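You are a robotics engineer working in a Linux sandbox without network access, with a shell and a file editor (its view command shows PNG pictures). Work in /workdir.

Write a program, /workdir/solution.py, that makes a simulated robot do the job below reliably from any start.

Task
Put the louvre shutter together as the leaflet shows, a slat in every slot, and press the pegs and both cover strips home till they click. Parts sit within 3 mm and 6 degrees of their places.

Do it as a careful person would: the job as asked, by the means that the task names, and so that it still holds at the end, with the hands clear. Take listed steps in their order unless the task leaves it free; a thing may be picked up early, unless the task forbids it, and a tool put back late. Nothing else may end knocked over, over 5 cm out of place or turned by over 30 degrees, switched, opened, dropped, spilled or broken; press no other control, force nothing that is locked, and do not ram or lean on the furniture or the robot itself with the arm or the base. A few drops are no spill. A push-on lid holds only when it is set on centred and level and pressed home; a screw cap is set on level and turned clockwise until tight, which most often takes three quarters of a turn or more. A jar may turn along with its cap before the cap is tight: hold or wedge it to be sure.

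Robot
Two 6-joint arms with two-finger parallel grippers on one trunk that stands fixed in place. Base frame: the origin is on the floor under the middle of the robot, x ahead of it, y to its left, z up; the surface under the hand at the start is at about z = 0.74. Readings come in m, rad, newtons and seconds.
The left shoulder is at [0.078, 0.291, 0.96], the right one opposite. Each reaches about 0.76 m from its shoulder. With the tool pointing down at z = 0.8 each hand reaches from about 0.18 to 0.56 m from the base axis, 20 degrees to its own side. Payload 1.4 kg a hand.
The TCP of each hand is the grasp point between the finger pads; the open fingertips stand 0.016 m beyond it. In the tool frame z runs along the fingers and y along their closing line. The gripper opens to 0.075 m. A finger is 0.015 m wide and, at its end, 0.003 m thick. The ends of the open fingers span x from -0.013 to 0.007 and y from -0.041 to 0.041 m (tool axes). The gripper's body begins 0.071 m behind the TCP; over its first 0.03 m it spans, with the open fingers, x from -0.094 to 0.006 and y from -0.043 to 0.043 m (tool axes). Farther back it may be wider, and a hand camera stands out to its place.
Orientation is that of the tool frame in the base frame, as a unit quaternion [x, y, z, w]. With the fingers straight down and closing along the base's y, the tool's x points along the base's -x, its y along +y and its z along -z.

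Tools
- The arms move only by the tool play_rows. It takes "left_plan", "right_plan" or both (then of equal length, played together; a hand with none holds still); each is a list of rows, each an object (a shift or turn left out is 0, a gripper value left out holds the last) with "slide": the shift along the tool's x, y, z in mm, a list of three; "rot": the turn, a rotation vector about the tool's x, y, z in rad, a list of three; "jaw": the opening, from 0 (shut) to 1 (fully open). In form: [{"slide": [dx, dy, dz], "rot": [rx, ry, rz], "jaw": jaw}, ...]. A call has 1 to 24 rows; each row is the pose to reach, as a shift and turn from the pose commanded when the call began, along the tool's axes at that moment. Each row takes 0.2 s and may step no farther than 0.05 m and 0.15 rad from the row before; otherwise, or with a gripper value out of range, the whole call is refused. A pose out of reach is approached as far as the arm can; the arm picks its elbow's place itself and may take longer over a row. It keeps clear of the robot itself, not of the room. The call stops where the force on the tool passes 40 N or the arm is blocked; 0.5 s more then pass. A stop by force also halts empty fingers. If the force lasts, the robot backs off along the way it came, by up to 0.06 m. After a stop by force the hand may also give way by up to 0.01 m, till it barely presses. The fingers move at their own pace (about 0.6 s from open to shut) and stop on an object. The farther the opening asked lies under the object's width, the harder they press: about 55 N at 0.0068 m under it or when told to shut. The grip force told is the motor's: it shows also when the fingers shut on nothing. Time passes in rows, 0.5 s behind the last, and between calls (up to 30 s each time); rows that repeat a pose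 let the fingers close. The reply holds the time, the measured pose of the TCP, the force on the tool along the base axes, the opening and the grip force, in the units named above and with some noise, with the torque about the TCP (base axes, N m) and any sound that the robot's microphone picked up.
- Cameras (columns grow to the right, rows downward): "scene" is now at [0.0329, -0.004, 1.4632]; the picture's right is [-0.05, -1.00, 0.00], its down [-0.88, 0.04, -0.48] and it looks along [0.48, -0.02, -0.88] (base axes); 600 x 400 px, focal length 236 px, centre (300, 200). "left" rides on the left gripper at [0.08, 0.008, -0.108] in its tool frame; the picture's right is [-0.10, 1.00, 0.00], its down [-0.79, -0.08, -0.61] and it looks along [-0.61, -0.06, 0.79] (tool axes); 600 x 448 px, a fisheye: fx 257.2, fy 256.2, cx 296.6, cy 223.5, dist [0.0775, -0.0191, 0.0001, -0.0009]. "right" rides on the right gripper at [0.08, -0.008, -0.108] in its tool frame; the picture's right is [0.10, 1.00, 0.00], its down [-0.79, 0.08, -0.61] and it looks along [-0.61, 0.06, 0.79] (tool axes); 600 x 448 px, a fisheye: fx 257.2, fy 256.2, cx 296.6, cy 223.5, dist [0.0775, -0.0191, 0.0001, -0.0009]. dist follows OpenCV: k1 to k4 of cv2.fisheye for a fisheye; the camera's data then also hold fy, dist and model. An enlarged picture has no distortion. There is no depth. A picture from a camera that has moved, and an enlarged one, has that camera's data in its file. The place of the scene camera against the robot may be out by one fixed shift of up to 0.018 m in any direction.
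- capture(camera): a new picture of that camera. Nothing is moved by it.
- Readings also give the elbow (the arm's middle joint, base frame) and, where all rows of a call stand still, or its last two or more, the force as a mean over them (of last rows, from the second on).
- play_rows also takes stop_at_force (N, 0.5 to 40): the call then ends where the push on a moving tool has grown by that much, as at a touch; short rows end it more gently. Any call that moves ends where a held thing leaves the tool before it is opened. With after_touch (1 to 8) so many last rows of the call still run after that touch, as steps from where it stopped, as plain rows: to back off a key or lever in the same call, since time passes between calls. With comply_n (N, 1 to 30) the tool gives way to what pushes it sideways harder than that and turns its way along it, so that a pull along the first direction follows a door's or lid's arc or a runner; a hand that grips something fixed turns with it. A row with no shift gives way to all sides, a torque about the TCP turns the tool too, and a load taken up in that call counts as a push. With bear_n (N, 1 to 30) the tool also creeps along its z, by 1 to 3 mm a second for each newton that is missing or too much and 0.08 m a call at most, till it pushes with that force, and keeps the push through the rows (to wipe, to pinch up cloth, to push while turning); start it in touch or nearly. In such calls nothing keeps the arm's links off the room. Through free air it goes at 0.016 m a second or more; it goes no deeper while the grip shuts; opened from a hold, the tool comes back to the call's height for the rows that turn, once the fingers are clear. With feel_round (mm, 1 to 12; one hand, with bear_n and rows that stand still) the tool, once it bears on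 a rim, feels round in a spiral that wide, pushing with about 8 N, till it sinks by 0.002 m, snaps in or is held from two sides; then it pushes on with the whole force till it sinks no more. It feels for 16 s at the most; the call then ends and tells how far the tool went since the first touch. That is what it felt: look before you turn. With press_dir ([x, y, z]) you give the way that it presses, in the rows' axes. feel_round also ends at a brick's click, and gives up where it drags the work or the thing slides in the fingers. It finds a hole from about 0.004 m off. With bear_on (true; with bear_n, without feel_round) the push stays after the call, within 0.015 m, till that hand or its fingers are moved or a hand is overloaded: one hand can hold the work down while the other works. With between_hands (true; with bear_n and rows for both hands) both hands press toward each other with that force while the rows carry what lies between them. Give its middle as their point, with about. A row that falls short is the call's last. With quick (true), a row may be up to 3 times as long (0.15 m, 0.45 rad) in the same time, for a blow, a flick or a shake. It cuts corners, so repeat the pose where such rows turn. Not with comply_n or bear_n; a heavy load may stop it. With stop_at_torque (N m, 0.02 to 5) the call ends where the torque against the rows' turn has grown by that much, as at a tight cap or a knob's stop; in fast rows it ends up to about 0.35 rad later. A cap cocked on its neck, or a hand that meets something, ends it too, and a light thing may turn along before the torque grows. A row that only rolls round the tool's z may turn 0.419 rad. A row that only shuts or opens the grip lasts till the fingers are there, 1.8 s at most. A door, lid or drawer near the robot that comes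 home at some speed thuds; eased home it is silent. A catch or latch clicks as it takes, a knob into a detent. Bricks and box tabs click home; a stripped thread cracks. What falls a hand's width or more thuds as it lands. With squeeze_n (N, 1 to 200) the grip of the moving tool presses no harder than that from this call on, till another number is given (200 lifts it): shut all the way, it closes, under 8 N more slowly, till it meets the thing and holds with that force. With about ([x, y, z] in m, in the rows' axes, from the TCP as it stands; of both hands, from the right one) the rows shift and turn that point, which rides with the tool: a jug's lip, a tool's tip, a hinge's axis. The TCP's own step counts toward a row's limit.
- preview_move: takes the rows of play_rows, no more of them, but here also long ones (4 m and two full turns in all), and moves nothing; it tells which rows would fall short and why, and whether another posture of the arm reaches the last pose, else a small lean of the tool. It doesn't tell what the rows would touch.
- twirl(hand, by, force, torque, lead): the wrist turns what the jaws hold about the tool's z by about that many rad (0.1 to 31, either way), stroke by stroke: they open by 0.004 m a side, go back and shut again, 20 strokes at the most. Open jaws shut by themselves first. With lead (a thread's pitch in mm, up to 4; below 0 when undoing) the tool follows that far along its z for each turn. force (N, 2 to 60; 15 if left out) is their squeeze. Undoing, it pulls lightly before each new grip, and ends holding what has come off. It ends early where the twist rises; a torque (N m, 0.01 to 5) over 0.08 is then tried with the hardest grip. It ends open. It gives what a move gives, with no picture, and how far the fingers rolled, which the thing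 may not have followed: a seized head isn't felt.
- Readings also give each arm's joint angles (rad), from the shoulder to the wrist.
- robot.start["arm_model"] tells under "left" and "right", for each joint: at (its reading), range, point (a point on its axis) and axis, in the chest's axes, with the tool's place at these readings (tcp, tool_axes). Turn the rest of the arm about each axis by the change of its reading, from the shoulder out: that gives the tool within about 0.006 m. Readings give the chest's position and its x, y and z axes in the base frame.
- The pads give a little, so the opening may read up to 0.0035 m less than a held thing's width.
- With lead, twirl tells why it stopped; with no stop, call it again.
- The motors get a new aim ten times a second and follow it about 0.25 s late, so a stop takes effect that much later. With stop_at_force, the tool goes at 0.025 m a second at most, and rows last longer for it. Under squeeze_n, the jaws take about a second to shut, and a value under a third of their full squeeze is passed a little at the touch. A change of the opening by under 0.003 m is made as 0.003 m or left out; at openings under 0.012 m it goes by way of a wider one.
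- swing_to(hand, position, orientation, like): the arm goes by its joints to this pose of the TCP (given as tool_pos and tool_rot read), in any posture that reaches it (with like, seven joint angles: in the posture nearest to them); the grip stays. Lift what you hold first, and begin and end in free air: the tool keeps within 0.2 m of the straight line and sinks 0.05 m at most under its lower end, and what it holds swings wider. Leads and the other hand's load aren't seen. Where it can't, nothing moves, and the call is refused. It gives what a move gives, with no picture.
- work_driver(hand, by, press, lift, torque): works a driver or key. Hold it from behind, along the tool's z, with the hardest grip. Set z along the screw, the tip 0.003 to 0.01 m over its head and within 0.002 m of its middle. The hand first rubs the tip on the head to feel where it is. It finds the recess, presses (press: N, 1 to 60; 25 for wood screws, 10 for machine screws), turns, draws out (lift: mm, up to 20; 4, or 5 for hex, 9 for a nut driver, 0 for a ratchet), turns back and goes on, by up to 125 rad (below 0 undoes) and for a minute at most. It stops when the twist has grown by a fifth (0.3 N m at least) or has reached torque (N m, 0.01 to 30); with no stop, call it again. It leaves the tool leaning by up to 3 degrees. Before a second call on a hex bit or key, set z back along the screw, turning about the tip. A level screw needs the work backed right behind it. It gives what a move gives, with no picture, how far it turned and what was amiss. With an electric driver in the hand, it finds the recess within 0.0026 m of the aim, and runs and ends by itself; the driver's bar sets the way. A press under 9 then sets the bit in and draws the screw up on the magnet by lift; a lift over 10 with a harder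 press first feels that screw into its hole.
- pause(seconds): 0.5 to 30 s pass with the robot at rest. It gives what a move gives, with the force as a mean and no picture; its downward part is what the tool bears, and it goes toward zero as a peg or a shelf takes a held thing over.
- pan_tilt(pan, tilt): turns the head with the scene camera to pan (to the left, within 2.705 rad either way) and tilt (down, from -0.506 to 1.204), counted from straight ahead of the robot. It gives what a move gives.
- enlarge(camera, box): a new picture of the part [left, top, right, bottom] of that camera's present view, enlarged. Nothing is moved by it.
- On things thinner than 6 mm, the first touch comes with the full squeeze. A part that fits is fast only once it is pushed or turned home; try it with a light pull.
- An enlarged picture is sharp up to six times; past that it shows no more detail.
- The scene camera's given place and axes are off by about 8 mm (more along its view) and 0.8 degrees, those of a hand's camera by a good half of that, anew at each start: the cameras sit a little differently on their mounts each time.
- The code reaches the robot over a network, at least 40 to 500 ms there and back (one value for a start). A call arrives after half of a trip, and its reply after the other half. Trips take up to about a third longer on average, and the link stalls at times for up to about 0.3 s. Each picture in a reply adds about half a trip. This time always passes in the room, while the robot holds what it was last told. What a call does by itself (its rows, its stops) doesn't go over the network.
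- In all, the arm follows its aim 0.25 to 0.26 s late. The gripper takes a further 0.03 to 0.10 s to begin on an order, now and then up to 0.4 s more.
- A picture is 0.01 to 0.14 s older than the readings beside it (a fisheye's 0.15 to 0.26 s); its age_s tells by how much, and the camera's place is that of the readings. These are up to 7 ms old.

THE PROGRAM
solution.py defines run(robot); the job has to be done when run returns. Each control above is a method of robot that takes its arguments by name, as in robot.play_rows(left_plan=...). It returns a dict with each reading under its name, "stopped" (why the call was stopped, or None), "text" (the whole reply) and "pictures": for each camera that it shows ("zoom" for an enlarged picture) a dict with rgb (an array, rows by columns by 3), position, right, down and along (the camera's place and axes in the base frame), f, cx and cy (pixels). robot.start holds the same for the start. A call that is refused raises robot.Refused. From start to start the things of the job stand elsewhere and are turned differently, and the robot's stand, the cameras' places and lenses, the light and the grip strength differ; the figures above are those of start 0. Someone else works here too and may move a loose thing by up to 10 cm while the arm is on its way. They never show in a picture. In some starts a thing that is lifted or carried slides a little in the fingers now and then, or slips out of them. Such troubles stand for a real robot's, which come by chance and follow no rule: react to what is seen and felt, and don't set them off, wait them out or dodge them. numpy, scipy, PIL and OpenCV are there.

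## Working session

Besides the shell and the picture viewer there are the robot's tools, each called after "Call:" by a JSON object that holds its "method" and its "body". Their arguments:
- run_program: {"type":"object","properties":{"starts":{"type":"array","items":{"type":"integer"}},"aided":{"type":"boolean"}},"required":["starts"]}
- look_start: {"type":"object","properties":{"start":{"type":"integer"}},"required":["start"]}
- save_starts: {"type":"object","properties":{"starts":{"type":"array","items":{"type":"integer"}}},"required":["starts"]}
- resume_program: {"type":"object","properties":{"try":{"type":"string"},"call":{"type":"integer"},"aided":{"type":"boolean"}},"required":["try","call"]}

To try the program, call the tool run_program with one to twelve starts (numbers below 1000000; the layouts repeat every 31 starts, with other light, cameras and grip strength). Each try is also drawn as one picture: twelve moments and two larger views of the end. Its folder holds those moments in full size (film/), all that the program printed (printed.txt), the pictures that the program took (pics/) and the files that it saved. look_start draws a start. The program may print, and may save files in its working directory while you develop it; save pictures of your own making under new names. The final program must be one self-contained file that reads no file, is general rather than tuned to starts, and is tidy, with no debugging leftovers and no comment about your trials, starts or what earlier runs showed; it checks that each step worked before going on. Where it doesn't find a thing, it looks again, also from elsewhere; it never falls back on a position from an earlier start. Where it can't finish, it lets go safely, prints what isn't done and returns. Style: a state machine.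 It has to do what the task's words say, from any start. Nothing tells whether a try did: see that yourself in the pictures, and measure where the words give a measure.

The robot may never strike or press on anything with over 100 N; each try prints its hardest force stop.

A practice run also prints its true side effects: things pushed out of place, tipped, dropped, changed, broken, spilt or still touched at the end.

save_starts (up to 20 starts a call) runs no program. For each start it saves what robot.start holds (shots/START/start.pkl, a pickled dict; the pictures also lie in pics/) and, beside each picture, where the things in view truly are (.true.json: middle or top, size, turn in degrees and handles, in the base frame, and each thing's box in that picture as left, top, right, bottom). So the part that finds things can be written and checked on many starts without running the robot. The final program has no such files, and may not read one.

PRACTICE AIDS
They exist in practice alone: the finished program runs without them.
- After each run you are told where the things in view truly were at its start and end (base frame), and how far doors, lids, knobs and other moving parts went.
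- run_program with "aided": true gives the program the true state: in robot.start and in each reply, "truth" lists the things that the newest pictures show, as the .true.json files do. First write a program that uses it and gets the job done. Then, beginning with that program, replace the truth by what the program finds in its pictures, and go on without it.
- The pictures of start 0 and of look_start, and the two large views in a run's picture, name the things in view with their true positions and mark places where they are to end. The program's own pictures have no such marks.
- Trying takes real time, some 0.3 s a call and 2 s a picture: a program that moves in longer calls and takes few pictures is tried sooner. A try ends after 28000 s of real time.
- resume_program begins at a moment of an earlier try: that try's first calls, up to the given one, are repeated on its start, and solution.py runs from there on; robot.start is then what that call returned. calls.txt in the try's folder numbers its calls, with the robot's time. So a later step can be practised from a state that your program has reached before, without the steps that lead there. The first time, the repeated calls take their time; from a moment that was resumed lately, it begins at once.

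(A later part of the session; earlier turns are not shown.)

View /tmp/a.png

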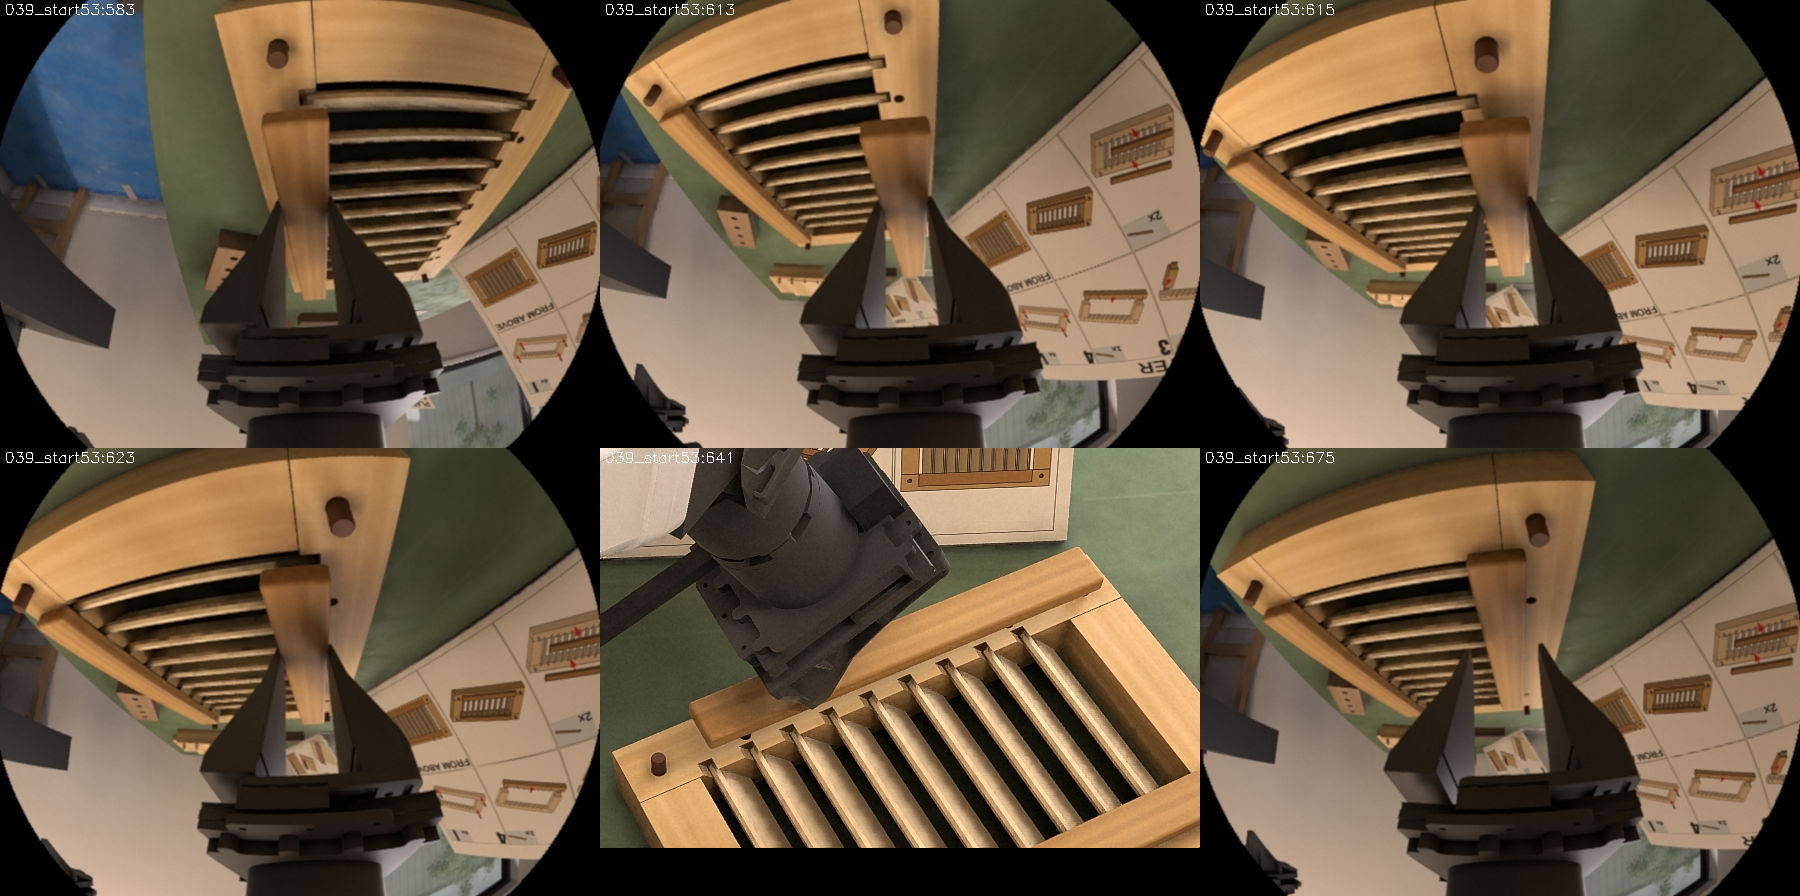

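```bash
cd /workdir; awk '/seat 18/{f=1} f' runs/039_start45/out.txt | cut -c1-190 | head -120
```

```text
=== 727 t=1160.2 wall=3154 seat 18 left strip insert 2.1 roll 0 taken [66.4 -0.  14.9] lean [-0.58  0.  ]
730 l look strip:0.97/176/0.2
732 l look strip:0.93/176/0.2
733 l at grasp [ 1.  -0.3 -0.6 -1.6  4.4  4. ] F [-0.4  0.4  1.1] w 37.8
736 l look strip:0.86/165/2.7
738 l look held strip:0.82/109/1.7 stile:0.93/97/1.8 wider0.30>0.58 stile:0.30/77/0.4 rail:0.95/44/0.1 rail:0.98/49/0.4 wider0.76>0.77
740 l look strip:0.96/55/1.2 stile:0.94/65/0.7 wider0.15>0.83 stile:0.83/53/16.9 rail:0.86/39/3.8 rail:0.91/21/1.0
740 l ready [-1.5 17.2  1.3 -0.2  0.   0.2] F [ 0.3 -0.2 -0.7] w 24.8
742 l look strip:0.97/58/0.3 wider0.24>0.93 stile:0.24/89/0.7 stile:0.83/53/1.1 rail:0.78/36/1.5 rail:0.89/32/0.1 wider0.56>0.59
742 l ready [-0.1  1.3  0.1 -0.3  0.5  0.2] F [ 0.4  0.9 -0.3] w 24.8
743 l slide 0.0 1 8.2 [-0.3  0.7  1.9 -2.7 -3.2  0.8] F [ 0.  -0.1  1.3] w 24.8
744 l slide 0.5 1 8.5 [-0.1  0.9  2.1 -3.3 -5.4  2.4] F [-0.6 -0.2  2.1] w 24.8
745 l slide 1.7 5 8.5 [ 0.7 -0.6  1.3 -0.  -3.7 -0. ] F [-0.6 -0.1 -0.4] w 24.8
746 l slide 2.9 5 7.5 [ 0.4 -1.7  0.7  4.1 -0.   5.6] F [-0.1  0.   0.8] w 24.8
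747 l slide 2.9 1 7.2 [ 0.6 -0.9  0.6  2.2 -0.1  3. ] F [-0.6 -0.1  3.8] w 24.8
748 l slide 4.0 5 7.8 [ 0.7 -0.9  0.8  0.5 -1.3  0.7] F [-1.   0.9  3.4] w 24.8
749 l look strip:0.92/42/0.8 stile:0.61/114/16.9 wider0.28>0.66 stile:0.28/61/0.3 rail:0.85/22/0.5 rail:0.87/47/0.5 wider0.73>0.73
   miss [-16.  -9.   0.] 7.8
752 l look held strip:0.84/133/0.9 stile:0.92/59/0.4 wider0.22>0.58 stile:0.22/71/0.3 rail:0.95/50/0.1 rail:0.98/42/0.1 wider0.70>0.71
754 l look strip:0.59/110/0.4 stile:0.80/108/0.9 wider0.16>0.81 stile:0.81/53/16.8 rail:0.85/37/3.9 rail:0.79/29/0.9
754 l ready [ 2.1 24.3 -1.2 -0.2 -2.8  0.1] F [ 0.2  0.7 -0.3] w 24.8
756 l look strip:0.90/55/0.1 wider0.25>0.91 stile:0.25/88/0.5 stile:0.79/55/1.5 rail:0.81/37/0.5 rail:0.92/31/0.2 wider0.59>0.55
756 l ready [ 0.6  2.6 -0.4  0.2 -1.4 -0.2] F [ 0.9  0.1 -0.1] w 24.8
758 l look strip:0.94/49/0.2 wider0.24>0.92 stile:0.24/87/0.5 stile:0.79/54/0.3 rail:0.80/36/0.3 rail:0.89/33/0.3 wider0.59>0.57
758 l ready [ 0.8  2.  -0.5  0.6 -0.6 -0.5] F [ 0.   0.6 -1.2] w 24.8
760 l look strip:0.96/53/0.4 wider0.16>0.92 stile:0.16/75/0.6 stile:0.74/55/0.7 rail:0.80/39/0.4 rail:0.97/27/0.0 wider0.56>0.54
760 l ready [-1.3  1.9  1.   0.3  0.3 -0.2] F [0.  0.4 0.2] w 24.8
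761 l slide 0.0 1 5.7 [ 0.4  1.4  1.  -0.  -1.2  0. ] F [-3.1  1.3  2.9] w 24.8
762 l slide 0.3 1 6.4 [ 0.1  0.8  1.7 -0.  -3.5 -0. ] F [ 1.1 -1.   3.8] w 24.8
763 l slide 1.5 5 6.5 [ 0.8 -1.2  0.4  0.1 -0.   0.2] F [ 3.8 -2.5  0.5] w 24.8
764 l slide 2.7 5 4.6 [ 0.7 -1.9 -0.1  1.3  0.   1.8] F [ 1.3 -0.6  2.7] w 24.8
765 l slide 2.7 1 5.4 [ 0.7 -1.1  0.1  0.5  0.   0.7] F [ 1.  -0.7  4.4] w 24.8
766 l slide 3.9 5 4.7 [ 1.  -2.  -0.4  4.9  0.   7. ] F [0.4 0.  3.2] w 24.8
767 l slide 4.0 5 4.1 [ 0.9 -2.2 -0.1  3.  -0.   0.6] F [ 1.5 -0.9  3.3] w 24.8
768 l look strip:0.77/27/1.3 wider0.57>0.59 stile:0.57/111/15.5 wider0.31>0.68 stile:0.31/57/0.5 rail:0.91/22/0.7 rail:0.85/44/0.5
772 l look stile:0.96/87/1.4 wider0.26>0.67 stile:0.26/61/0.2 rail:0.82/41/0.2 rail:0.86/60/0.3 strip:0.47/20/4.0 wider0.73>0.73
   seated strip 3.7 [-0.  -0.   3.7  0.   0.   0. ]
   inspect strip 3.7 0.0 0 0 0
=== 772 t=1230.2 wall=3392 seat 18 right strip tamp 1.3 roll 0 taken [-0.  -4.6 22.6] lean [0.   0.48]
776 r look wider0.42>0.42 stile:0.42/121/2.0 stile:0.00/0/0.0 rail:0.95/33/0.4 rail:0.93/49/0.1 strip:0.94/81/3.0
779 r tamped 16 -11.2 [ 9.4  0.9  7.4 -2.2 17.2  3.4] F [ 0.7  0.6 14. ] w 0.0
780 r tamped 21 -13.9 [12.   1.5  9.  -4.8 25.9 -0.2] F [-1.9 -1.4 22.7] w 0.0
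781 r tamped 25 -18.2 [15.5  2.  12.  -6.2 31.4  4.1] F [-1.5 -0.3 27.2] w 0.0
784 r look wider0.49>0.49 stile:0.49/96/2.3 stile:0.00/0/0.0 rail:0.87/30/0.3 rail:0.88/43/0.4 strip:0.96/79/1.4
   to go -1.1
Setback: the strip does not go home
FALLEN strip False [(0.13, 'strip rack', [556.0, 267.0, 761.0], [-0.0, 0.0, 1.0]), (0.07, 'strip rack', [560.0, 324.0, 761.0], [-0.0, 0.0, 1.0]), (0.0, 'stile', [566.0, -94.0, 777.0], [0.0, 
786 SURVEY 15 s; missing ['strip'] wider0.84>0.84 stile:0.96/269/1.9 stile:0.71/325/0.2 rail:0.79/91/0.1 rail:0.97/114/0.4 peg holder:0.94/188/2.2 row: row:
793 SEARCH [564.5 -95.6 766. ]
FALLEN strip True [(0.68, 0, [529.0, -85.0, 776.0], [-0.0, 0.0, 1.0]), (0.67, 0, [528.0, -86.0, 777.0], [-0.0, 0.0, 1.0]), (0.61, 0, [528.0, -109.0, 800.0], [-0.0, -0.6, 0.8]), (0.61, 0, [52
   missing [] astray [('strip', array([529.1, -85.5, 775.9]), array([-0.02,  0.  ,  1.  ]))]
=== 796 t=1276.2 wall=3540 seat 18 left strip insert 2.5 roll 0 taken [66.4 -0.  14.9] lean [-0.58  0.  ]
800 l look wider0.00>0.00 strip:0.00/0/0.0
Setback: the strip is not where it was expected
FALLEN strip False [(0.13, 'strip rack', [556.0, 267.0, 761.0], [-0.0, 0.0, 1.0]), (0.07, 'strip rack', [560.0, 324.0, 761.0], [-0.0, 0.0, 1.0]), (0.0, 'stile', [566.0, -94.0, 777.0], [0.0, 
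801 SURVEY 11 s; missing ['strip'] wider0.81>0.81 stile:0.97/269/0.1 stile:0.69/326/0.3 rail:0.64/113/0.1 rail:0.97/114/0.3 peg holder:0.95/188/0.1 row: row:
808 SEARCH [564.5 -95.6 766. ]
FALLEN strip True [(0.66, 0, [558.0, -130.0, 775.0], [0.0, 0.0, 1.0]), (0.66, 0, [528.0, -117.0, 799.0], [0.0, 0.6, 0.8]), (0.62, 0, [556.0, -130.0, 777.0], [0.0, 0.0, 1.0]), (0.6, 0, [531.0
   missing [] astray [('strip', array([ 557.7, -129.4,  775.1]), array([ 0.01, -0.  ,  1.  ]))]
=== 811 t=1327.5 wall=3645 seat 18 left strip insert 3.8 roll 0 taken [86.4 -0.  14.9] lean [-0.58  0.  ]
815 l look wider0.64>0.86 strip:0.86/15/0.3
817 l look wider0.75>0.79 strip:0.75/13/1.7
818 l at grasp [ 8.9 -0.2  2.7  7.  26.3 -6.2] F [-2.3  0.8 -0.5] w 37.7
820 l look strip:0.90/11/1.5
821 l at grasp [ 8.8 -0.5  2.   0.3 21.1 -0.8] F [-0.5  2.1 -0.1] w 37.7
823 l look strip:0.87/10/0.5
824 l at grasp [ 8.6  0.4  2.4  1.8 23.3 -7. ] F [-2.2  0.7  0.1] w 37.7
Setback: the fingers do not get round the strip
FALLEN strip False [(0.13, 'strip rack', [556.0, 267.0, 761.0], [-0.0, 0.0, 1.0]), (0.08, 'strip rack', [560.0, 324.0, 761.0], [-0.0, 0.0, 1.0]), (0.0, 'stile', [566.0, -94.0, 777.0], [-0.0,
827 SURVEY 13 s; missing ['strip'] wider0.90>0.90 stile:0.97/269/0.1 stile:0.90/239/0.3 rail:0.68/106/0.1 rail:0.97/114/0.3 peg holder:0.95/188/0.1 row: row:
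834 SEARCH [564.5 -95.6 766. ]
FALLEN strip True [(0.63, 0, [529.0, -85.0, 775.0], [0.0, 0.0, 1.0]), (0.63, 0, [530.0, -84.0, 773.0], [0.0, 0.0, 1.0]), (0.61, 0, [528.0, -115.0, 796.0], [0.0, 0.6, 0.8]), (0.58, 0, [526.0,
   missing [] astray [('strip', array([529.1, -85. , 775.1]), array([0.01, 0.  , 1.  ]))]
=== 837 t=1391.2 wall=3783 seat 18 left strip insert 4.4 roll 0 taken [51.4 -0.  14.9] lean [-0.58  0.  ]
841 l look wider0.00>0.00 strip:0.00/0/0.0
Setback: the strip is not where it was expected
FALLEN strip False [(0.13, 'strip rack', [556.0, 267.0, 761.0], [-0.0, 0.0, 1.0]), (0.08, 'strip rack', [559.0, 324.0, 761.0], [-0.0, 0.0, 1.0]), (0.0, 'stile', [566.0, -94.0, 777.0], [-0.0,
842 SURVEY 13 s; missing ['strip'] wider0.81>0.81 stile:0.97/269/0.1 stile:0.70/325/0.2 rail:0.64/113/0.1 rail:0.97/114/0.3 peg holder:0.95/188/0.1 row: row:
849 SEARCH [564.5 -95.6 766. ]
FALLEN strip True [(0.66, 0, [528.0, -86.0, 778.0], [-0.0, 0.0, 1.0]), (0.66, 0, [528.0, -86.0, 776.0], [-0.0, 0.0, 1.0]), (0.57, 0, [528.0, -117.0, 800.0], [0.0, 0.6, 0.8]), (0.54, 0, [524.
   missing [] astray [('strip', array([527.6, -86.1, 778.3]), array([0.01, 0.01, 1.  ]))]
=== 852 t=1439.9 wall=3886 seat 18 left strip insert 5.0 roll 0 taken [84.6 -0.  15.1] lean [-0.48  0.  ]
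856 l look wider0.00>0.00 strip:0.00/0/0.0
Setback: the strip is not where it was expected
FALLEN strip False [(0.14, 'strip rack', [556.0, 267.0, 761.0], [-0.0, 0.0, 1.0]), (0.08, 'strip rack', [559.0, 324.0, 761.0], [-0.0, 0.0, 1.0]), (0.0, 'stile', [566.0, -94.0, 777.0], [-0.0,
857 SURVEY 15 s; missing ['strip'] wider0.81>0.82 stile:0.97/269/0.1 stile:0.71/324/0.2 rail:0.64/113/0.1 rail:0.97/114/0.3 peg holder:0.95/188/0.2 row: row:
864 SEARCH [564.5 -95.6 766. ]
FALLEN strip True [(0.68, 0, [528.0, -86.0, 778.0], [-0.0, 0.0, 1.0]), (0.65, 0, [528.0, -86.0, 776.0], [-0.0, 0.0, 1.0]), (0.64, 0, [528.0, -115.0, 797.0], [0.0, 0.6, 0.8]), (0.64, 0, [531.
   missing [] astray [('strip', array([527.8, -86.4, 778.2]), array([-0.01,  0.01,  1.  ]))]
=== 867 t=1488.8 wall=3996 seat 18 left strip insert 6.3 roll 0 taken [51.4 -0.  14.9] lean [-0.58  0.  ]
871 l look wider0.00>0.00 strip:0.00/0/0.0
Setback: the strip is not where it was expected
FALLEN strip False [(0.14, 'strip rack', [556.0, 267.0, 761.0], [-0.0, 0.0, 1.0]), (0.1, 'strip rack', [559.0, 324.0, 761.0], [-0.0, 0.0, 1.0]), (0.0, 'stile', [566.0, -94.0, 777.0], [-0.0, 
872 SURVEY 15 s; missing ['strip'] wider0.81>0.82 stile:0.97/269/0.1 stile:0.71/324/0.2 rail:0.64/113/0.1 rail:0.97/114/0.3 peg holder:0.95/188/0.1 row: row:
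879 SEARCH [564.5 -95.6 766. ]
FALLEN strip True [(0.64, 0, [528.0, -115.0, 797.0], [0.0, 0.6, 0.8]), (0.62, 0, [556.0, -130.0, 778.0], [0.0, 0.0, 1.0]), (0.61, 0, [557.0, -130.0, 776.0], [0.0, 0.0, 1.0]), (0.6, 0, [530.0
   missing [] astray [('strip', array([ 528.8, -115.1,  796.7]), array([0.02, 0.6 , 0.8 ]))]
=== 882 t=1540.3 wall=4126 seat 18 left strip insert 8.0 roll 0 taken [86.4 -0.  14.9] lean [-0.58  0.  ]
886 l look wider0.34>0.64 wider0.34>0.66 strip:0.34/30/0.7
Setback: the strip is not where it was expected
FALLEN strip False [(0.14, 'strip rack', [556.0, 267.0, 761.0], [-0.0, 0.0, 1.0]), (0.1, 'strip rack', [559.0, 324.0, 761.0], [-0.0, 0.0, 1.0]), (0.0, 'stile', [565.0, -94.0, 777.0], [-0.0, 
887 SURVEY 12 s; missing ['strip'] wider0.81>0.82 stile:0.97/269/0.1 stile:0.71/323/0.2 rail:0.64/113/0.1 rail:0.98/114/0.3 peg holder:0.95/188/0.1 row: row:
894 SEARCH [564.5 -95.6 766. ]
FALLEN strip True [(0.68, 0, [528.0, -86.0, 778.0], [-0.0, 0.0, 1.0]), (0.66, 0, [529.0, -86.0, 776.0], [-0.0, 0.0, 1.0]), (0.6, 0, [531.0, -112.0, 797.0], [-0.0, -0.6, 0.8]), (0.6, 0, [524.
   missing [] astray [('strip', array([527.8, -86.2, 777.6]), array([-0.  ,  0.01,  1.  ]))]
=== 897 t=1596.8 wall=4244 seat 18 left strip insert 8.1 roll 0 taken [84.6 -0.  15.1] lean [-0.48  0.  ]
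901 l look wider0.00>0.00 strip:0.00/0/0.0
Setback: the strip is not where it was expected
Not done: 1 x strip
END [1, 1, 1, 1, 1, 1, 1, 1, 1, 1, 1, 1, 1, 1, 1, 1, 1, 1, 0]
wall calls/pics [3132.  725.] cpu 342
```

```bash
cd /workdir; awk '/seat 16/{f=1} f' runs/039_start44/out.txt | cut -c1-190 | grep -v "slide\|FALLEN" | head -150
```

```text
=== 615 t=1069.4 wall=2817 seat 16 left slat insert 1.1 roll 0.0 taken [ 0.5  0.  21. ] lean [0. 0.]
617 l look slat:0.75/110/0.2
619 l look slat:0.65/152/0.3
620 l at grasp [-0.3  0.5 -0.1 -0.9  2.1  0.6] F [-0.6  0.8  0.1] w 19.9
624 l look held wider0.72>0.72 slat:0.72/119/1.3 stile:0.89/225/1.2 stile:0.95/213/0.3 rail:0.96/113/0.2 rail:0.98/80/0.1
626 l look slat:0.71/68/0.3 stile:0.91/204/0.7 stile:0.95/212/0.3 rail:0.75/75/0.1 rail:0.97/81/0.0
626 l ready [-0.3  0.7  0.   0.  -0.2  0. ] F [-0.2  0.5  0.4] w 5.1
630 l look slat:0.78/78/0.1 stile:0.91/179/0.3 stile:0.95/210/0.2 rail:0.76/104/0.2 rail:0.96/81/0.2
637 l look stile:0.88/214/0.3 stile:0.93/206/0.4 rail:0.96/79/0.1 rail:0.96/81/0.1 wider0.48>0.50 slat:0.48/57/14.1
   seated slat 22.5 [ -0.5   0.5  36.2   0.3  -6.5 -10.1]
   inspect slat 37.0 2.4 0 0 0
=== 637 t=1105.0 wall=2930 seat 16 left slat tamp 0.3 roll 0 taken [ 0.5  0.  32. ] lean [0. 0.]
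639 l look stile:0.84/239/0.2 stile:0.93/208/0.2 rail:0.95/79/0.1 rail:0.98/80/0.1 wider0.21>0.38 slat:0.21/41/0.6
642 l tamped 1.5 29.7 [ -2.   -1.6 -29.7   2.6  -7.    0.5] F [-1.2  0.1  0.4] w 0.0
643 l tamped 2.5 25.0 [ -0.5  -3.3 -25.    5.7  -5.8  -1.8] F [-0.6 -0.6  0.8] w 0.0
644 l tamped 4 17.6 [ -0.7  -5.2 -17.5   8.2  -3.5  -2.4] F [-0.4  1.5  0.1] w 0.0
647 l look stile:0.86/232/0.5 stile:0.93/204/0.2 rail:0.79/94/0.1 rail:0.96/81/0.2 wider0.37>0.46 slat:0.37/63/24.5
   to go 17.9
   inspect slat 17.9 0.0 0 1 0
=== 647 t=1117.8 wall=2954 seat 16 left slat tamp 0.3 roll 0 taken [ 0.5  0.  32. ] lean [0. 0.]
649 l look stile:0.91/215/1.0 stile:0.93/205/0.3 rail:0.93/80/0.1 rail:0.98/80/0.0 wider0.46>0.46 slat:0.46/63/17.9
652 l tamped 2 26.4 [ -0.6  -2.2 -26.4   3.7  -2.7  -3.8] F [-0.8  0.8 -0.1] w 0.0
653 l tamped 4 19.1 [ -2.1  -2.9 -19.1   7.9 -10.9   0.8] F [-0.4  2.8  1.3] w 0.0
654 l tamped 6 12.8 [ -1.2   0.4 -12.8  -3.5 -14.   -2.1] F [-1.6  1.4  2. ] w 0.0
657 l look stile:0.86/230/0.9 stile:0.92/203/0.4 rail:0.67/110/0.1 rail:0.96/81/0.2 wider0.41>0.39 slat:0.41/92/21.8
   to go 13.2
   inspect slat 13.2 0.0 0 2 0
=== 657 t=1130.7 wall=2983 seat 16 left slat tamp 0.3 roll 0 taken [ 0.5  0.  32. ] lean [0. 0.]
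659 l look stile:0.90/212/1.1 stile:0.93/205/0.5 rail:0.69/111/0.1 rail:0.98/80/0.0 wider0.41>0.37 slat:0.41/96/15.0
662 l tamped 3 9.1 [ -2.1   5.1  -9.1 -15.3  -6.4   1.9] F [-1.4  1.7  1.4] w 0.0
663 l tamped 5 6.7 [ -2.8   7.3  -6.7 -21.7  -9.   -2.6] F [-0.8  1.   2.3] w 0.0
664 l tamped 7 3.8 [ -2.6  10.6  -3.7 -33.2 -11.9  -2.6] F [-0.3  0.7  3.1] w 0.0
667 l look stile:0.90/201/0.8 stile:0.93/203/0.2 rail:0.97/104/0.2 rail:0.96/81/0.2 wider0.31>0.32 slat:0.31/80/0.8
   to go 4.2
Setback: the slat does not go home
668 SURVEY 18 s; missing ['slat'] wider0.80>0.84 stile:0.92/339/0.9 stile:0.86/319/1.0 rail:0.93/117/0.1 rail:0.96/79/0.8 peg holder:0.96/188/0.1 row: row:0.84/176,0.92/176 strip:0.84/176/0.
675 SEARCH [415.4 -81.  766. ]
   missing ['slat'] astray []
677 SEARCH [365.4 -81.  766. ]
   missing [] astray [('slat', array([415.3, -80.7, 777.8]), array([-0.02,  1.  , -0.08]))]
=== 680 t=1185.7 wall=3130 seat 16 right slat insert 2.6 roll 0.0 taken [-4.6 16.4 -0. ] lean [ 0.48 -0.88]
682 r look slat:0.96/30/1.5
684 r look slat:0.93/32/0.5
685 r at grasp [ 7.3  0.9  2.7 -2.1 21.7  0.1] F [-1.6 -0.9 -0.3] w 41.7
689 r look held wider0.69>0.70 slat:0.69/109/4.6 stile:0.84/101/1.3 stile:0.71/124/0.3 rail:0.65/81/0.1 rail:0.00/0/0.0
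691 r look slat:0.74/93/0.3 stile:0.82/119/0.3 wider0.42>0.45 stile:0.42/39/0.0 wider0.58>0.51 rail:0.58/53/0.1 rail:0.00/0/0.0
691 r ready [ 1.  -0.  -1.1  0.3 -0.  -0.1] F [-1.2 -0.5  0.3] w 30.8
694 r look slat:0.88/82/0.1 stile:0.84/115/0.8 stile:0.30/22/0.0 wider0.13>0.15 rail:0.13/31/0.1 rail:0.00/0/0.0 wider0.64>0.64
697 r look held wider0.59>0.58 slat:0.59/143/0.7 stile:0.83/84/0.6 stile:0.74/170/0.4 rail:0.73/95/0.2 rail:0.00/0/0.0
699 r look slat:0.76/88/0.1 stile:0.76/118/0.6 wider0.25>0.21 stile:0.25/32/0.0 wider0.52>0.24 rail:0.52/54/0.1 rail:0.00/0/0.0 wider0.64>0.67
699 r ready [ 2.2  0.  -1.1  0.9  0.  -0.4] F [-0.5 -0.3  1.3] w 30.8
701 r look slat:0.81/86/0.1 stile:0.82/112/0.4 wider0.23>0.19 stile:0.23/31/0.0 wider0.55>0.27 rail:0.55/56/0.1 rail:0.00/0/0.0 wider0.65>0.66
701 r ready [-0.7  0.  -0.4  0.4  0.  -0.5] F [-0.5  0.1  0.3] w 30.8
704 r look slat:0.91/80/0.2 stile:0.86/115/0.7 stile:0.38/22/0.0 wider0.18>0.22 rail:0.18/32/0.2 rail:0.00/0/0.0 wider0.66>0.66
707 r look held wider0.65>0.65 slat:0.65/145/3.8 stile:0.85/91/1.1 stile:0.75/152/0.8 rail:0.75/107/0.0 rail:0.00/0/0.0
708 r look SCENE slat:0.88/75/2.4 stile:0.95/170/0.5 stile:0.86/150/0.9 rail:0.95/108/0.1 rail:0.00/0/0.0
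710 r look slat:0.77/82/0.6 stile:0.83/125/0.4 stile:0.16/26/0.0 wider0.54>0.27 rail:0.54/53/0.0 rail:0.00/0/0.0
710 r ready [ 1.5 -0.   0.3  0.7  0.  -0.1] F [-0.9  0.3  0.1] w 30.8
713 r look slat:0.85/78/0.1 stile:0.83/127/0.7 stile:0.41/24/0.0 wider0.15>0.12 rail:0.15/32/0.3 rail:0.00/0/0.0 wider0.66>0.67
716 r look held wider0.70>0.69 slat:0.70/126/1.5 stile:0.85/102/0.6 stile:0.73/149/0.4 rail:0.65/80/0.1 rail:0.00/0/0.0
717 r look SCENE slat:0.97/65/1.3 stile:0.95/173/0.4 stile:0.89/150/0.8 rail:0.95/92/0.1 rail:0.00/0/0.0
719 r look slat:0.75/80/0.7 stile:0.83/132/0.3 stile:0.20/28/0.1 wider0.56>0.29 rail:0.56/49/0.0 rail:0.00/0/0.0
719 r ready [ 1.3  0.  -0.2  0.8 -0.   0.2] F [-1.3  0.2  1.1] w 30.8
722 r look slat:0.81/77/0.1 stile:0.84/129/1.0 stile:0.26/22/0.0 wider0.12>0.48 rail:0.12/48/0.1 rail:0.00/0/0.0 wider0.61>0.62
725 r look held wider0.69>0.69 slat:0.69/126/1.3 stile:0.87/101/1.0 stile:0.73/152/0.4 rail:0.60/80/0.0 rail:0.00/0/0.0
726 r look SCENE slat:0.96/65/1.5 stile:0.95/170/0.4 stile:0.90/150/0.7 rail:0.93/91/0.2 rail:0.00/0/0.0
728 r look slat:0.72/84/0.3 stile:0.84/116/0.4 wider0.29>0.25 stile:0.29/34/0.1 wider0.57>0.35 rail:0.57/56/0.0 rail:0.00/0/0.0 wider0.67>0.67
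728 r ready [-0.5  0.  -0.5  0.2 -0.   0.1] F [-0.1 -0.8  0.2] w 30.8
731 r look slat:0.87/87/0.1 stile:0.85/127/0.7 stile:0.48/17/0.1 wider0.18>0.15 rail:0.18/32/0.5 rail:0.00/0/0.0 wider0.67>0.67
734 r look held wider0.65>0.66 slat:0.65/128/1.2 stile:0.86/91/0.8 stile:0.74/171/0.6 rail:0.69/83/0.2 rail:0.00/0/0.0
735 r look SCENE slat:0.89/99/1.5 stile:0.95/169/0.6 stile:0.87/158/0.6 rail:0.94/120/0.1 rail:0.00/0/0.0
737 r look slat:0.72/82/0.6 stile:0.82/135/0.9 stile:0.23/28/0.1 wider0.55>0.24 rail:0.55/49/0.1 rail:0.00/0/0.0
737 r ready [ 1.1 -0.  -1.   0.1 -0.  -0. ] F [-1.   1.1 -0.6] w 30.8
739 r look slat:0.81/82/0.1 stile:0.85/137/0.6 stile:0.27/21/0.0 wider0.45>0.56 rail:0.45/45/0.1 rail:0.00/0/0.0
742 r look held wider0.69>0.69 slat:0.69/128/1.1 stile:0.83/112/1.0 stile:0.71/123/0.5 rail:0.61/77/0.0 rail:0.00/0/0.0
743 r look SCENE slat:0.99/59/1.3 stile:0.94/171/0.4 stile:0.91/149/0.3 rail:0.93/91/0.2 rail:0.00/0/0.0
745 r look slat:0.76/83/0.3 stile:0.83/116/0.4 wider0.31>0.29 stile:0.31/33/0.1 wider0.56>0.30 rail:0.56/54/0.1 rail:0.00/0/0.0
745 r ready [ 1.5  0.  -0.6  0.4 -0.   0. ] F [-0.4  0.5  0.9] w 30.8
751 r look stile:0.86/145/0.7 stile:0.65/39/0.8 rail:0.23/24/0.1 rail:0.00/0/0.0 wider0.22>0.55 slat:0.22/61/25.6
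   seated slat 25.4 [ -0.5   0.8  24.8  -0.   -8.8 -10.5]
Setback: the slat is not seen in its seat
752 SURVEY 21 s; missing [] wider0.89>0.91 stile:0.96/341/0.6 stile:0.95/320/0.8 rail:0.92/117/0.2 rail:0.99/79/0.1 peg holder:0.96/188/0.2 row: row:0.89/176,0.91/176 strip:0.89/176/0.3 stri
   inspect slat 16.8 0.0 0 0 0
=== 759 t=1306.2 wall=3524 seat 16 left slat tamp 0.3 roll 0 taken [ 0.5  0.  32. ] lean [0. 0.]
761 l look stile:0.88/212/0.4 stile:0.94/206/0.6 rail:0.96/80/0.2 rail:0.98/80/0.1 slat:0.86/63/9.8
764 l tamped 1.5 0.4 [-0.1 -1.8 -0.4  5.1 -0.2  3. ] F [-2.8  2.2  1.3] w 0.0
767 l look stile:0.91/199/0.2 stile:0.95/203/0.5 rail:0.96/104/0.1 rail:0.97/81/0.0 slat:0.66/79/0.1
   to go 0.9
769 REVIEW stile:0.96/333/0.3 rail:0.92/117/0.2 rail:0.99/79/0.2 stile:0.96/314/0.2 peg:0.97/48/0.7 peg:0.99/48/0.3 peg:0.99/46/0.4 peg:0.99/46/0.0 wider0.59>0.59 slat:0.59/75/0.0 slat:0.70/
   inspect slat 2.7 0.2 0 1 0
=== 769 t=1330.6 wall=3567 seat 8 right slat tamp 0.5 roll 0 taken [ 0.5  0.  32. ] lean [0. 0.]
772 r look stile:0.89/114/0.2 stile:0.72/108/0.6 rail:0.00/0/0.0 rail:0.65/109/0.2 slat:0.65/101/3.0
775 r tamped 2 -0.6 [-0.8 -1.2  0.6  5.4  5.2 -6. ] F [-1.5  2.7  3.2] w 0.0
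778 r look stile:0.90/112/0.6 stile:0.78/62/0.4 rail:0.00/0/0.0 rail:0.97/78/0.0 slat:0.65/43/0.6
   to go 0.7
781 REVIEW stile:0.96/335/0.5 rail:0.92/117/0.2 rail:0.99/79/0.4 stile:0.97/317/0.3 peg:0.97/48/0.5 peg:0.99/48/0.3 peg:0.99/46/0.2 peg:0.98/46/0.0 wider0.60>0.60 slat:0.60/75/0.1 slat:0.71/
=== 781 t=1353.6 wall=3612 seat 17 left strip insert 1.8 roll 0 taken [64.6 -0.  15.1] lean [-0.48  0.  ]
783 l look strip:0.96/176/1.8 strip:0.93/132/0.2
785 l look strip:0.93/176/0.5
786 l at grasp [ 1.   0.2  1.1  0.7  1.8 -2.5] F [-2.3  0.5 -1.1] w 37.8
789 l look strip:0.94/163/0.5
792 l look held strip:0.79/164/7.9 stile:0.93/206/2.6 stile:0.85/230/0.2 rail:0.98/42/0.1 rail:0.94/80/0.2
794 l look strip:0.92/42/0.1 stile:0.91/136/0.9 stile:0.90/234/0.3 rail:0.84/75/0.3 rail:0.93/35/0.2
794 l ready [ 0.1  2.1 -0.1  0.2  0.2 -0.1] F [-1.1  0.5 -0.3] w 25.0
796 l look strip:0.92/45/0.0 stile:0.93/134/0.2 stile:0.90/234/0.1 rail:0.85/71/0.1 rail:0.93/36/0.2
796 l ready [ 0.2  0.7 -0.1  0.4  0.4 -0.2] F [-0.9  0.9  0.5] w 25.0
802 l look strip:0.50/101/8.7 stile:0.88/138/2.4 stile:0.90/234/0.6 rail:0.84/68/0.2 rail:0.91/37/0.3
   miss [ 1.7 -0.8 -0. ] 9.5
805 l look held strip:0.77/165/0.6 stile:0.91/217/3.2 stile:0.88/226/0.1 rail:0.95/52/0.1 rail:0.94/81/0.1
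807 l look strip:0.89/46/1.0 stile:0.90/131/0.2 stile:0.91/232/0.1 rail:0.85/71/0.2 rail:0.92/36/0.1
807 l ready [-0.6  1.1  0.3 -0.3  0.8  0.1] F [-0.4  1.  -0.6] w 25.0
813 l look strip:0.85/35/0.7 stile:0.90/135/1.3 stile:0.90/234/0.6 rail:0.87/71/0.2 rail:0.90/35/0.2
   miss [ 0.9  0.4 -0. ] 8.3
816 l look held strip:0.83/165/0.3 stile:0.88/210/2.8 stile:0.86/230/0.1 rail:0.93/59/0.1 rail:0.94/80/0.3
817 l look SCENE wider0.00>0.00 strip:0.00/0/0.0 stile:0.00/0/0.0 stile:0.00/0/0.0 rail:0.00/0/0.0 rail:0.00/0/0.0
819 l look strip:0.54/79/0.4 stile:0.95/135/0.6 stile:0.90/234/0.4 rail:0.87/72/0.2 rail:0.94/39/0.2
819 l ready [-0.1  0.1  0.  -0.4  0.7  0.2] F [-0.1 -0.8 -0.2] w 25.0
825 l look strip:0.93/35/0.5 stile:0.90/132/1.1 stile:0.91/235/0.6 rail:0.88/71/0.2 rail:0.92/35/0.3
   miss [ 0.7 -0.1 -0. ] 9.6
828 l look held strip:0.81/164/0.7 stile:0.90/227/2.0 stile:0.86/231/0.3 rail:0.95/66/0.1 rail:0.91/80/0.3
829 l look SCENE wider0.00>0.00 strip:0.00/0/0.0 stile:0.00/0/0.0 stile:0.00/0/0.0 rail:0.00/0/0.0 rail:0.00/0/0.0
831 l look strip:0.88/44/0.4 stile:0.92/133/0.5 stile:0.91/233/0.2 rail:0.87/73/0.2 rail:0.92/36/0.2
831 l ready [-0.5  0.5  0.3 -0.7  0.8  0.4] F [-0.5  0.1 -0.8] w 25.0
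837 l look strip:0.89/41/0.7 stile:0.91/132/0.7 stile:0.90/234/0.7 rail:0.88/71/0.2 rail:0.94/36/0.2
   miss [ 0.6 -0.9 -0. ] 11.6
840 l look held wider0.73>0.73 strip:0.73/164/1.6 stile:0.93/210/1.9 stile:0.89/230/0.2 rail:0.95/64/0.2 rail:0.95/81/0.3
841 l look SCENE wider0.00>0.00 strip:0.00/0/0.0 stile:0.00/0/0.0 stile:0.00/0/0.0 rail:0.00/0/0.0 rail:0.00/0/0.0
843 l look strip:0.76/53/0.6 stile:0.90/131/0.5 stile:0.89/235/0.3 rail:0.90/68/0.2 rail:0.87/36/0.2
843 l ready [ 0.8  1.1 -0.5 -0.8  0.8  0.4] F [-0.2 -0.7 -0.1] w 25.0
845 l look strip:0.84/49/0.6 stile:0.90/134/0.4 stile:0.89/234/0.1 rail:0.91/57/0.2 rail:0.85/38/0.1
845 l ready [-0.1  0.8  0.  -0.7  0.9  0.4] F [ 1.  -0.6  0.1] w 25.0
851 l look strip:0.90/37/0.2 stile:0.91/133/1.6 stile:0.89/234/0.9 rail:0.90/67/0.2 rail:0.94/36/0.2
   miss [ 0.5  0.4 -0. ] 9.5
854 l look held strip:0.82/163/0.4 stile:0.90/219/2.4 stile:0.88/228/0.3 rail:0.97/47/0.1 rail:0.95/81/0.2
855 l look SCENE wider0.00>0.00 strip:0.00/0/0.0 stile:0.00/0/0.0 stile:0.00/0/0.0 rail:0.00/0/0.0 rail:0.00/0/0.0
857 l look strip:0.85/38/0.4 stile:0.91/129/0.2 stile:0.91/235/0.2 rail:0.87/73/0.2 rail:0.96/35/0.1
857 l ready [ 0.3  0.8 -0.2 -0.4  1.3  0.2] F [-0.3 -1.4  0.6] w 25.0
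863 l look strip:0.85/33/0.4 stile:0.93/128/1.2 stile:0.91/236/0.6 rail:0.90/72/0.2 rail:0.88/34/0.2
   miss [ 1.5 -0.6 -0. ] 8.7
866 l look held strip:0.80/164/1.6 stile:0.92/221/1.3 stile:0.87/234/0.5 rail:0.97/68/0.1 rail:0.96/80/0.2
867 l look SCENE wider0.00>0.00 strip:0.00/0/0.0 stile:0.00/0/0.0 stile:0.00/0/0.0 rail:0.00/0/0.0 rail:0.00/0/0.0
869 l look strip:0.84/46/0.3 stile:0.94/131/0.4 stile:0.89/234/0.3 rail:0.92/56/0.1 rail:0.85/39/0.1
869 l ready [ 1.5 -0.7 -0.8 -0.3  1.1  0.2] F [-0.4 -0.6 -0.5] w 25.0
871 l look strip:0.62/103/2.3 stile:0.94/130/0.3 stile:0.90/235/0.2 rail:0.97/37/0.0 rail:0.89/42/0.1
871 l ready [-0.7 -1.3  0.4 -0.6  0.3  0.3] F [ 0.2 -0.4  0. ] w 25.0
873 l look strip:0.88/43/0.3 stile:0.91/128/0.6 stile:0.89/234/0.1 rail:0.91/49/0.1 rail:0.92/37/0.1
873 l ready [-0.3  1.   0.2 -0.5  0.6  0.3] F [ 0.6 -1.1  0.3] w 25.0
879 l look strip:0.44/108/7.5 stile:0.86/135/2.8 stile:0.89/235/0.7 rail:0.91/58/0.1 rail:0.90/36/0.2
   miss [ 0.6  0.9 -0. ] 12.3
882 l look held wider0.72>0.73 strip:0.72/163/2.0 stile:0.86/217/3.9 stile:0.88/226/0.3 rail:0.99/40/0.0 rail:0.96/81/0.2
```

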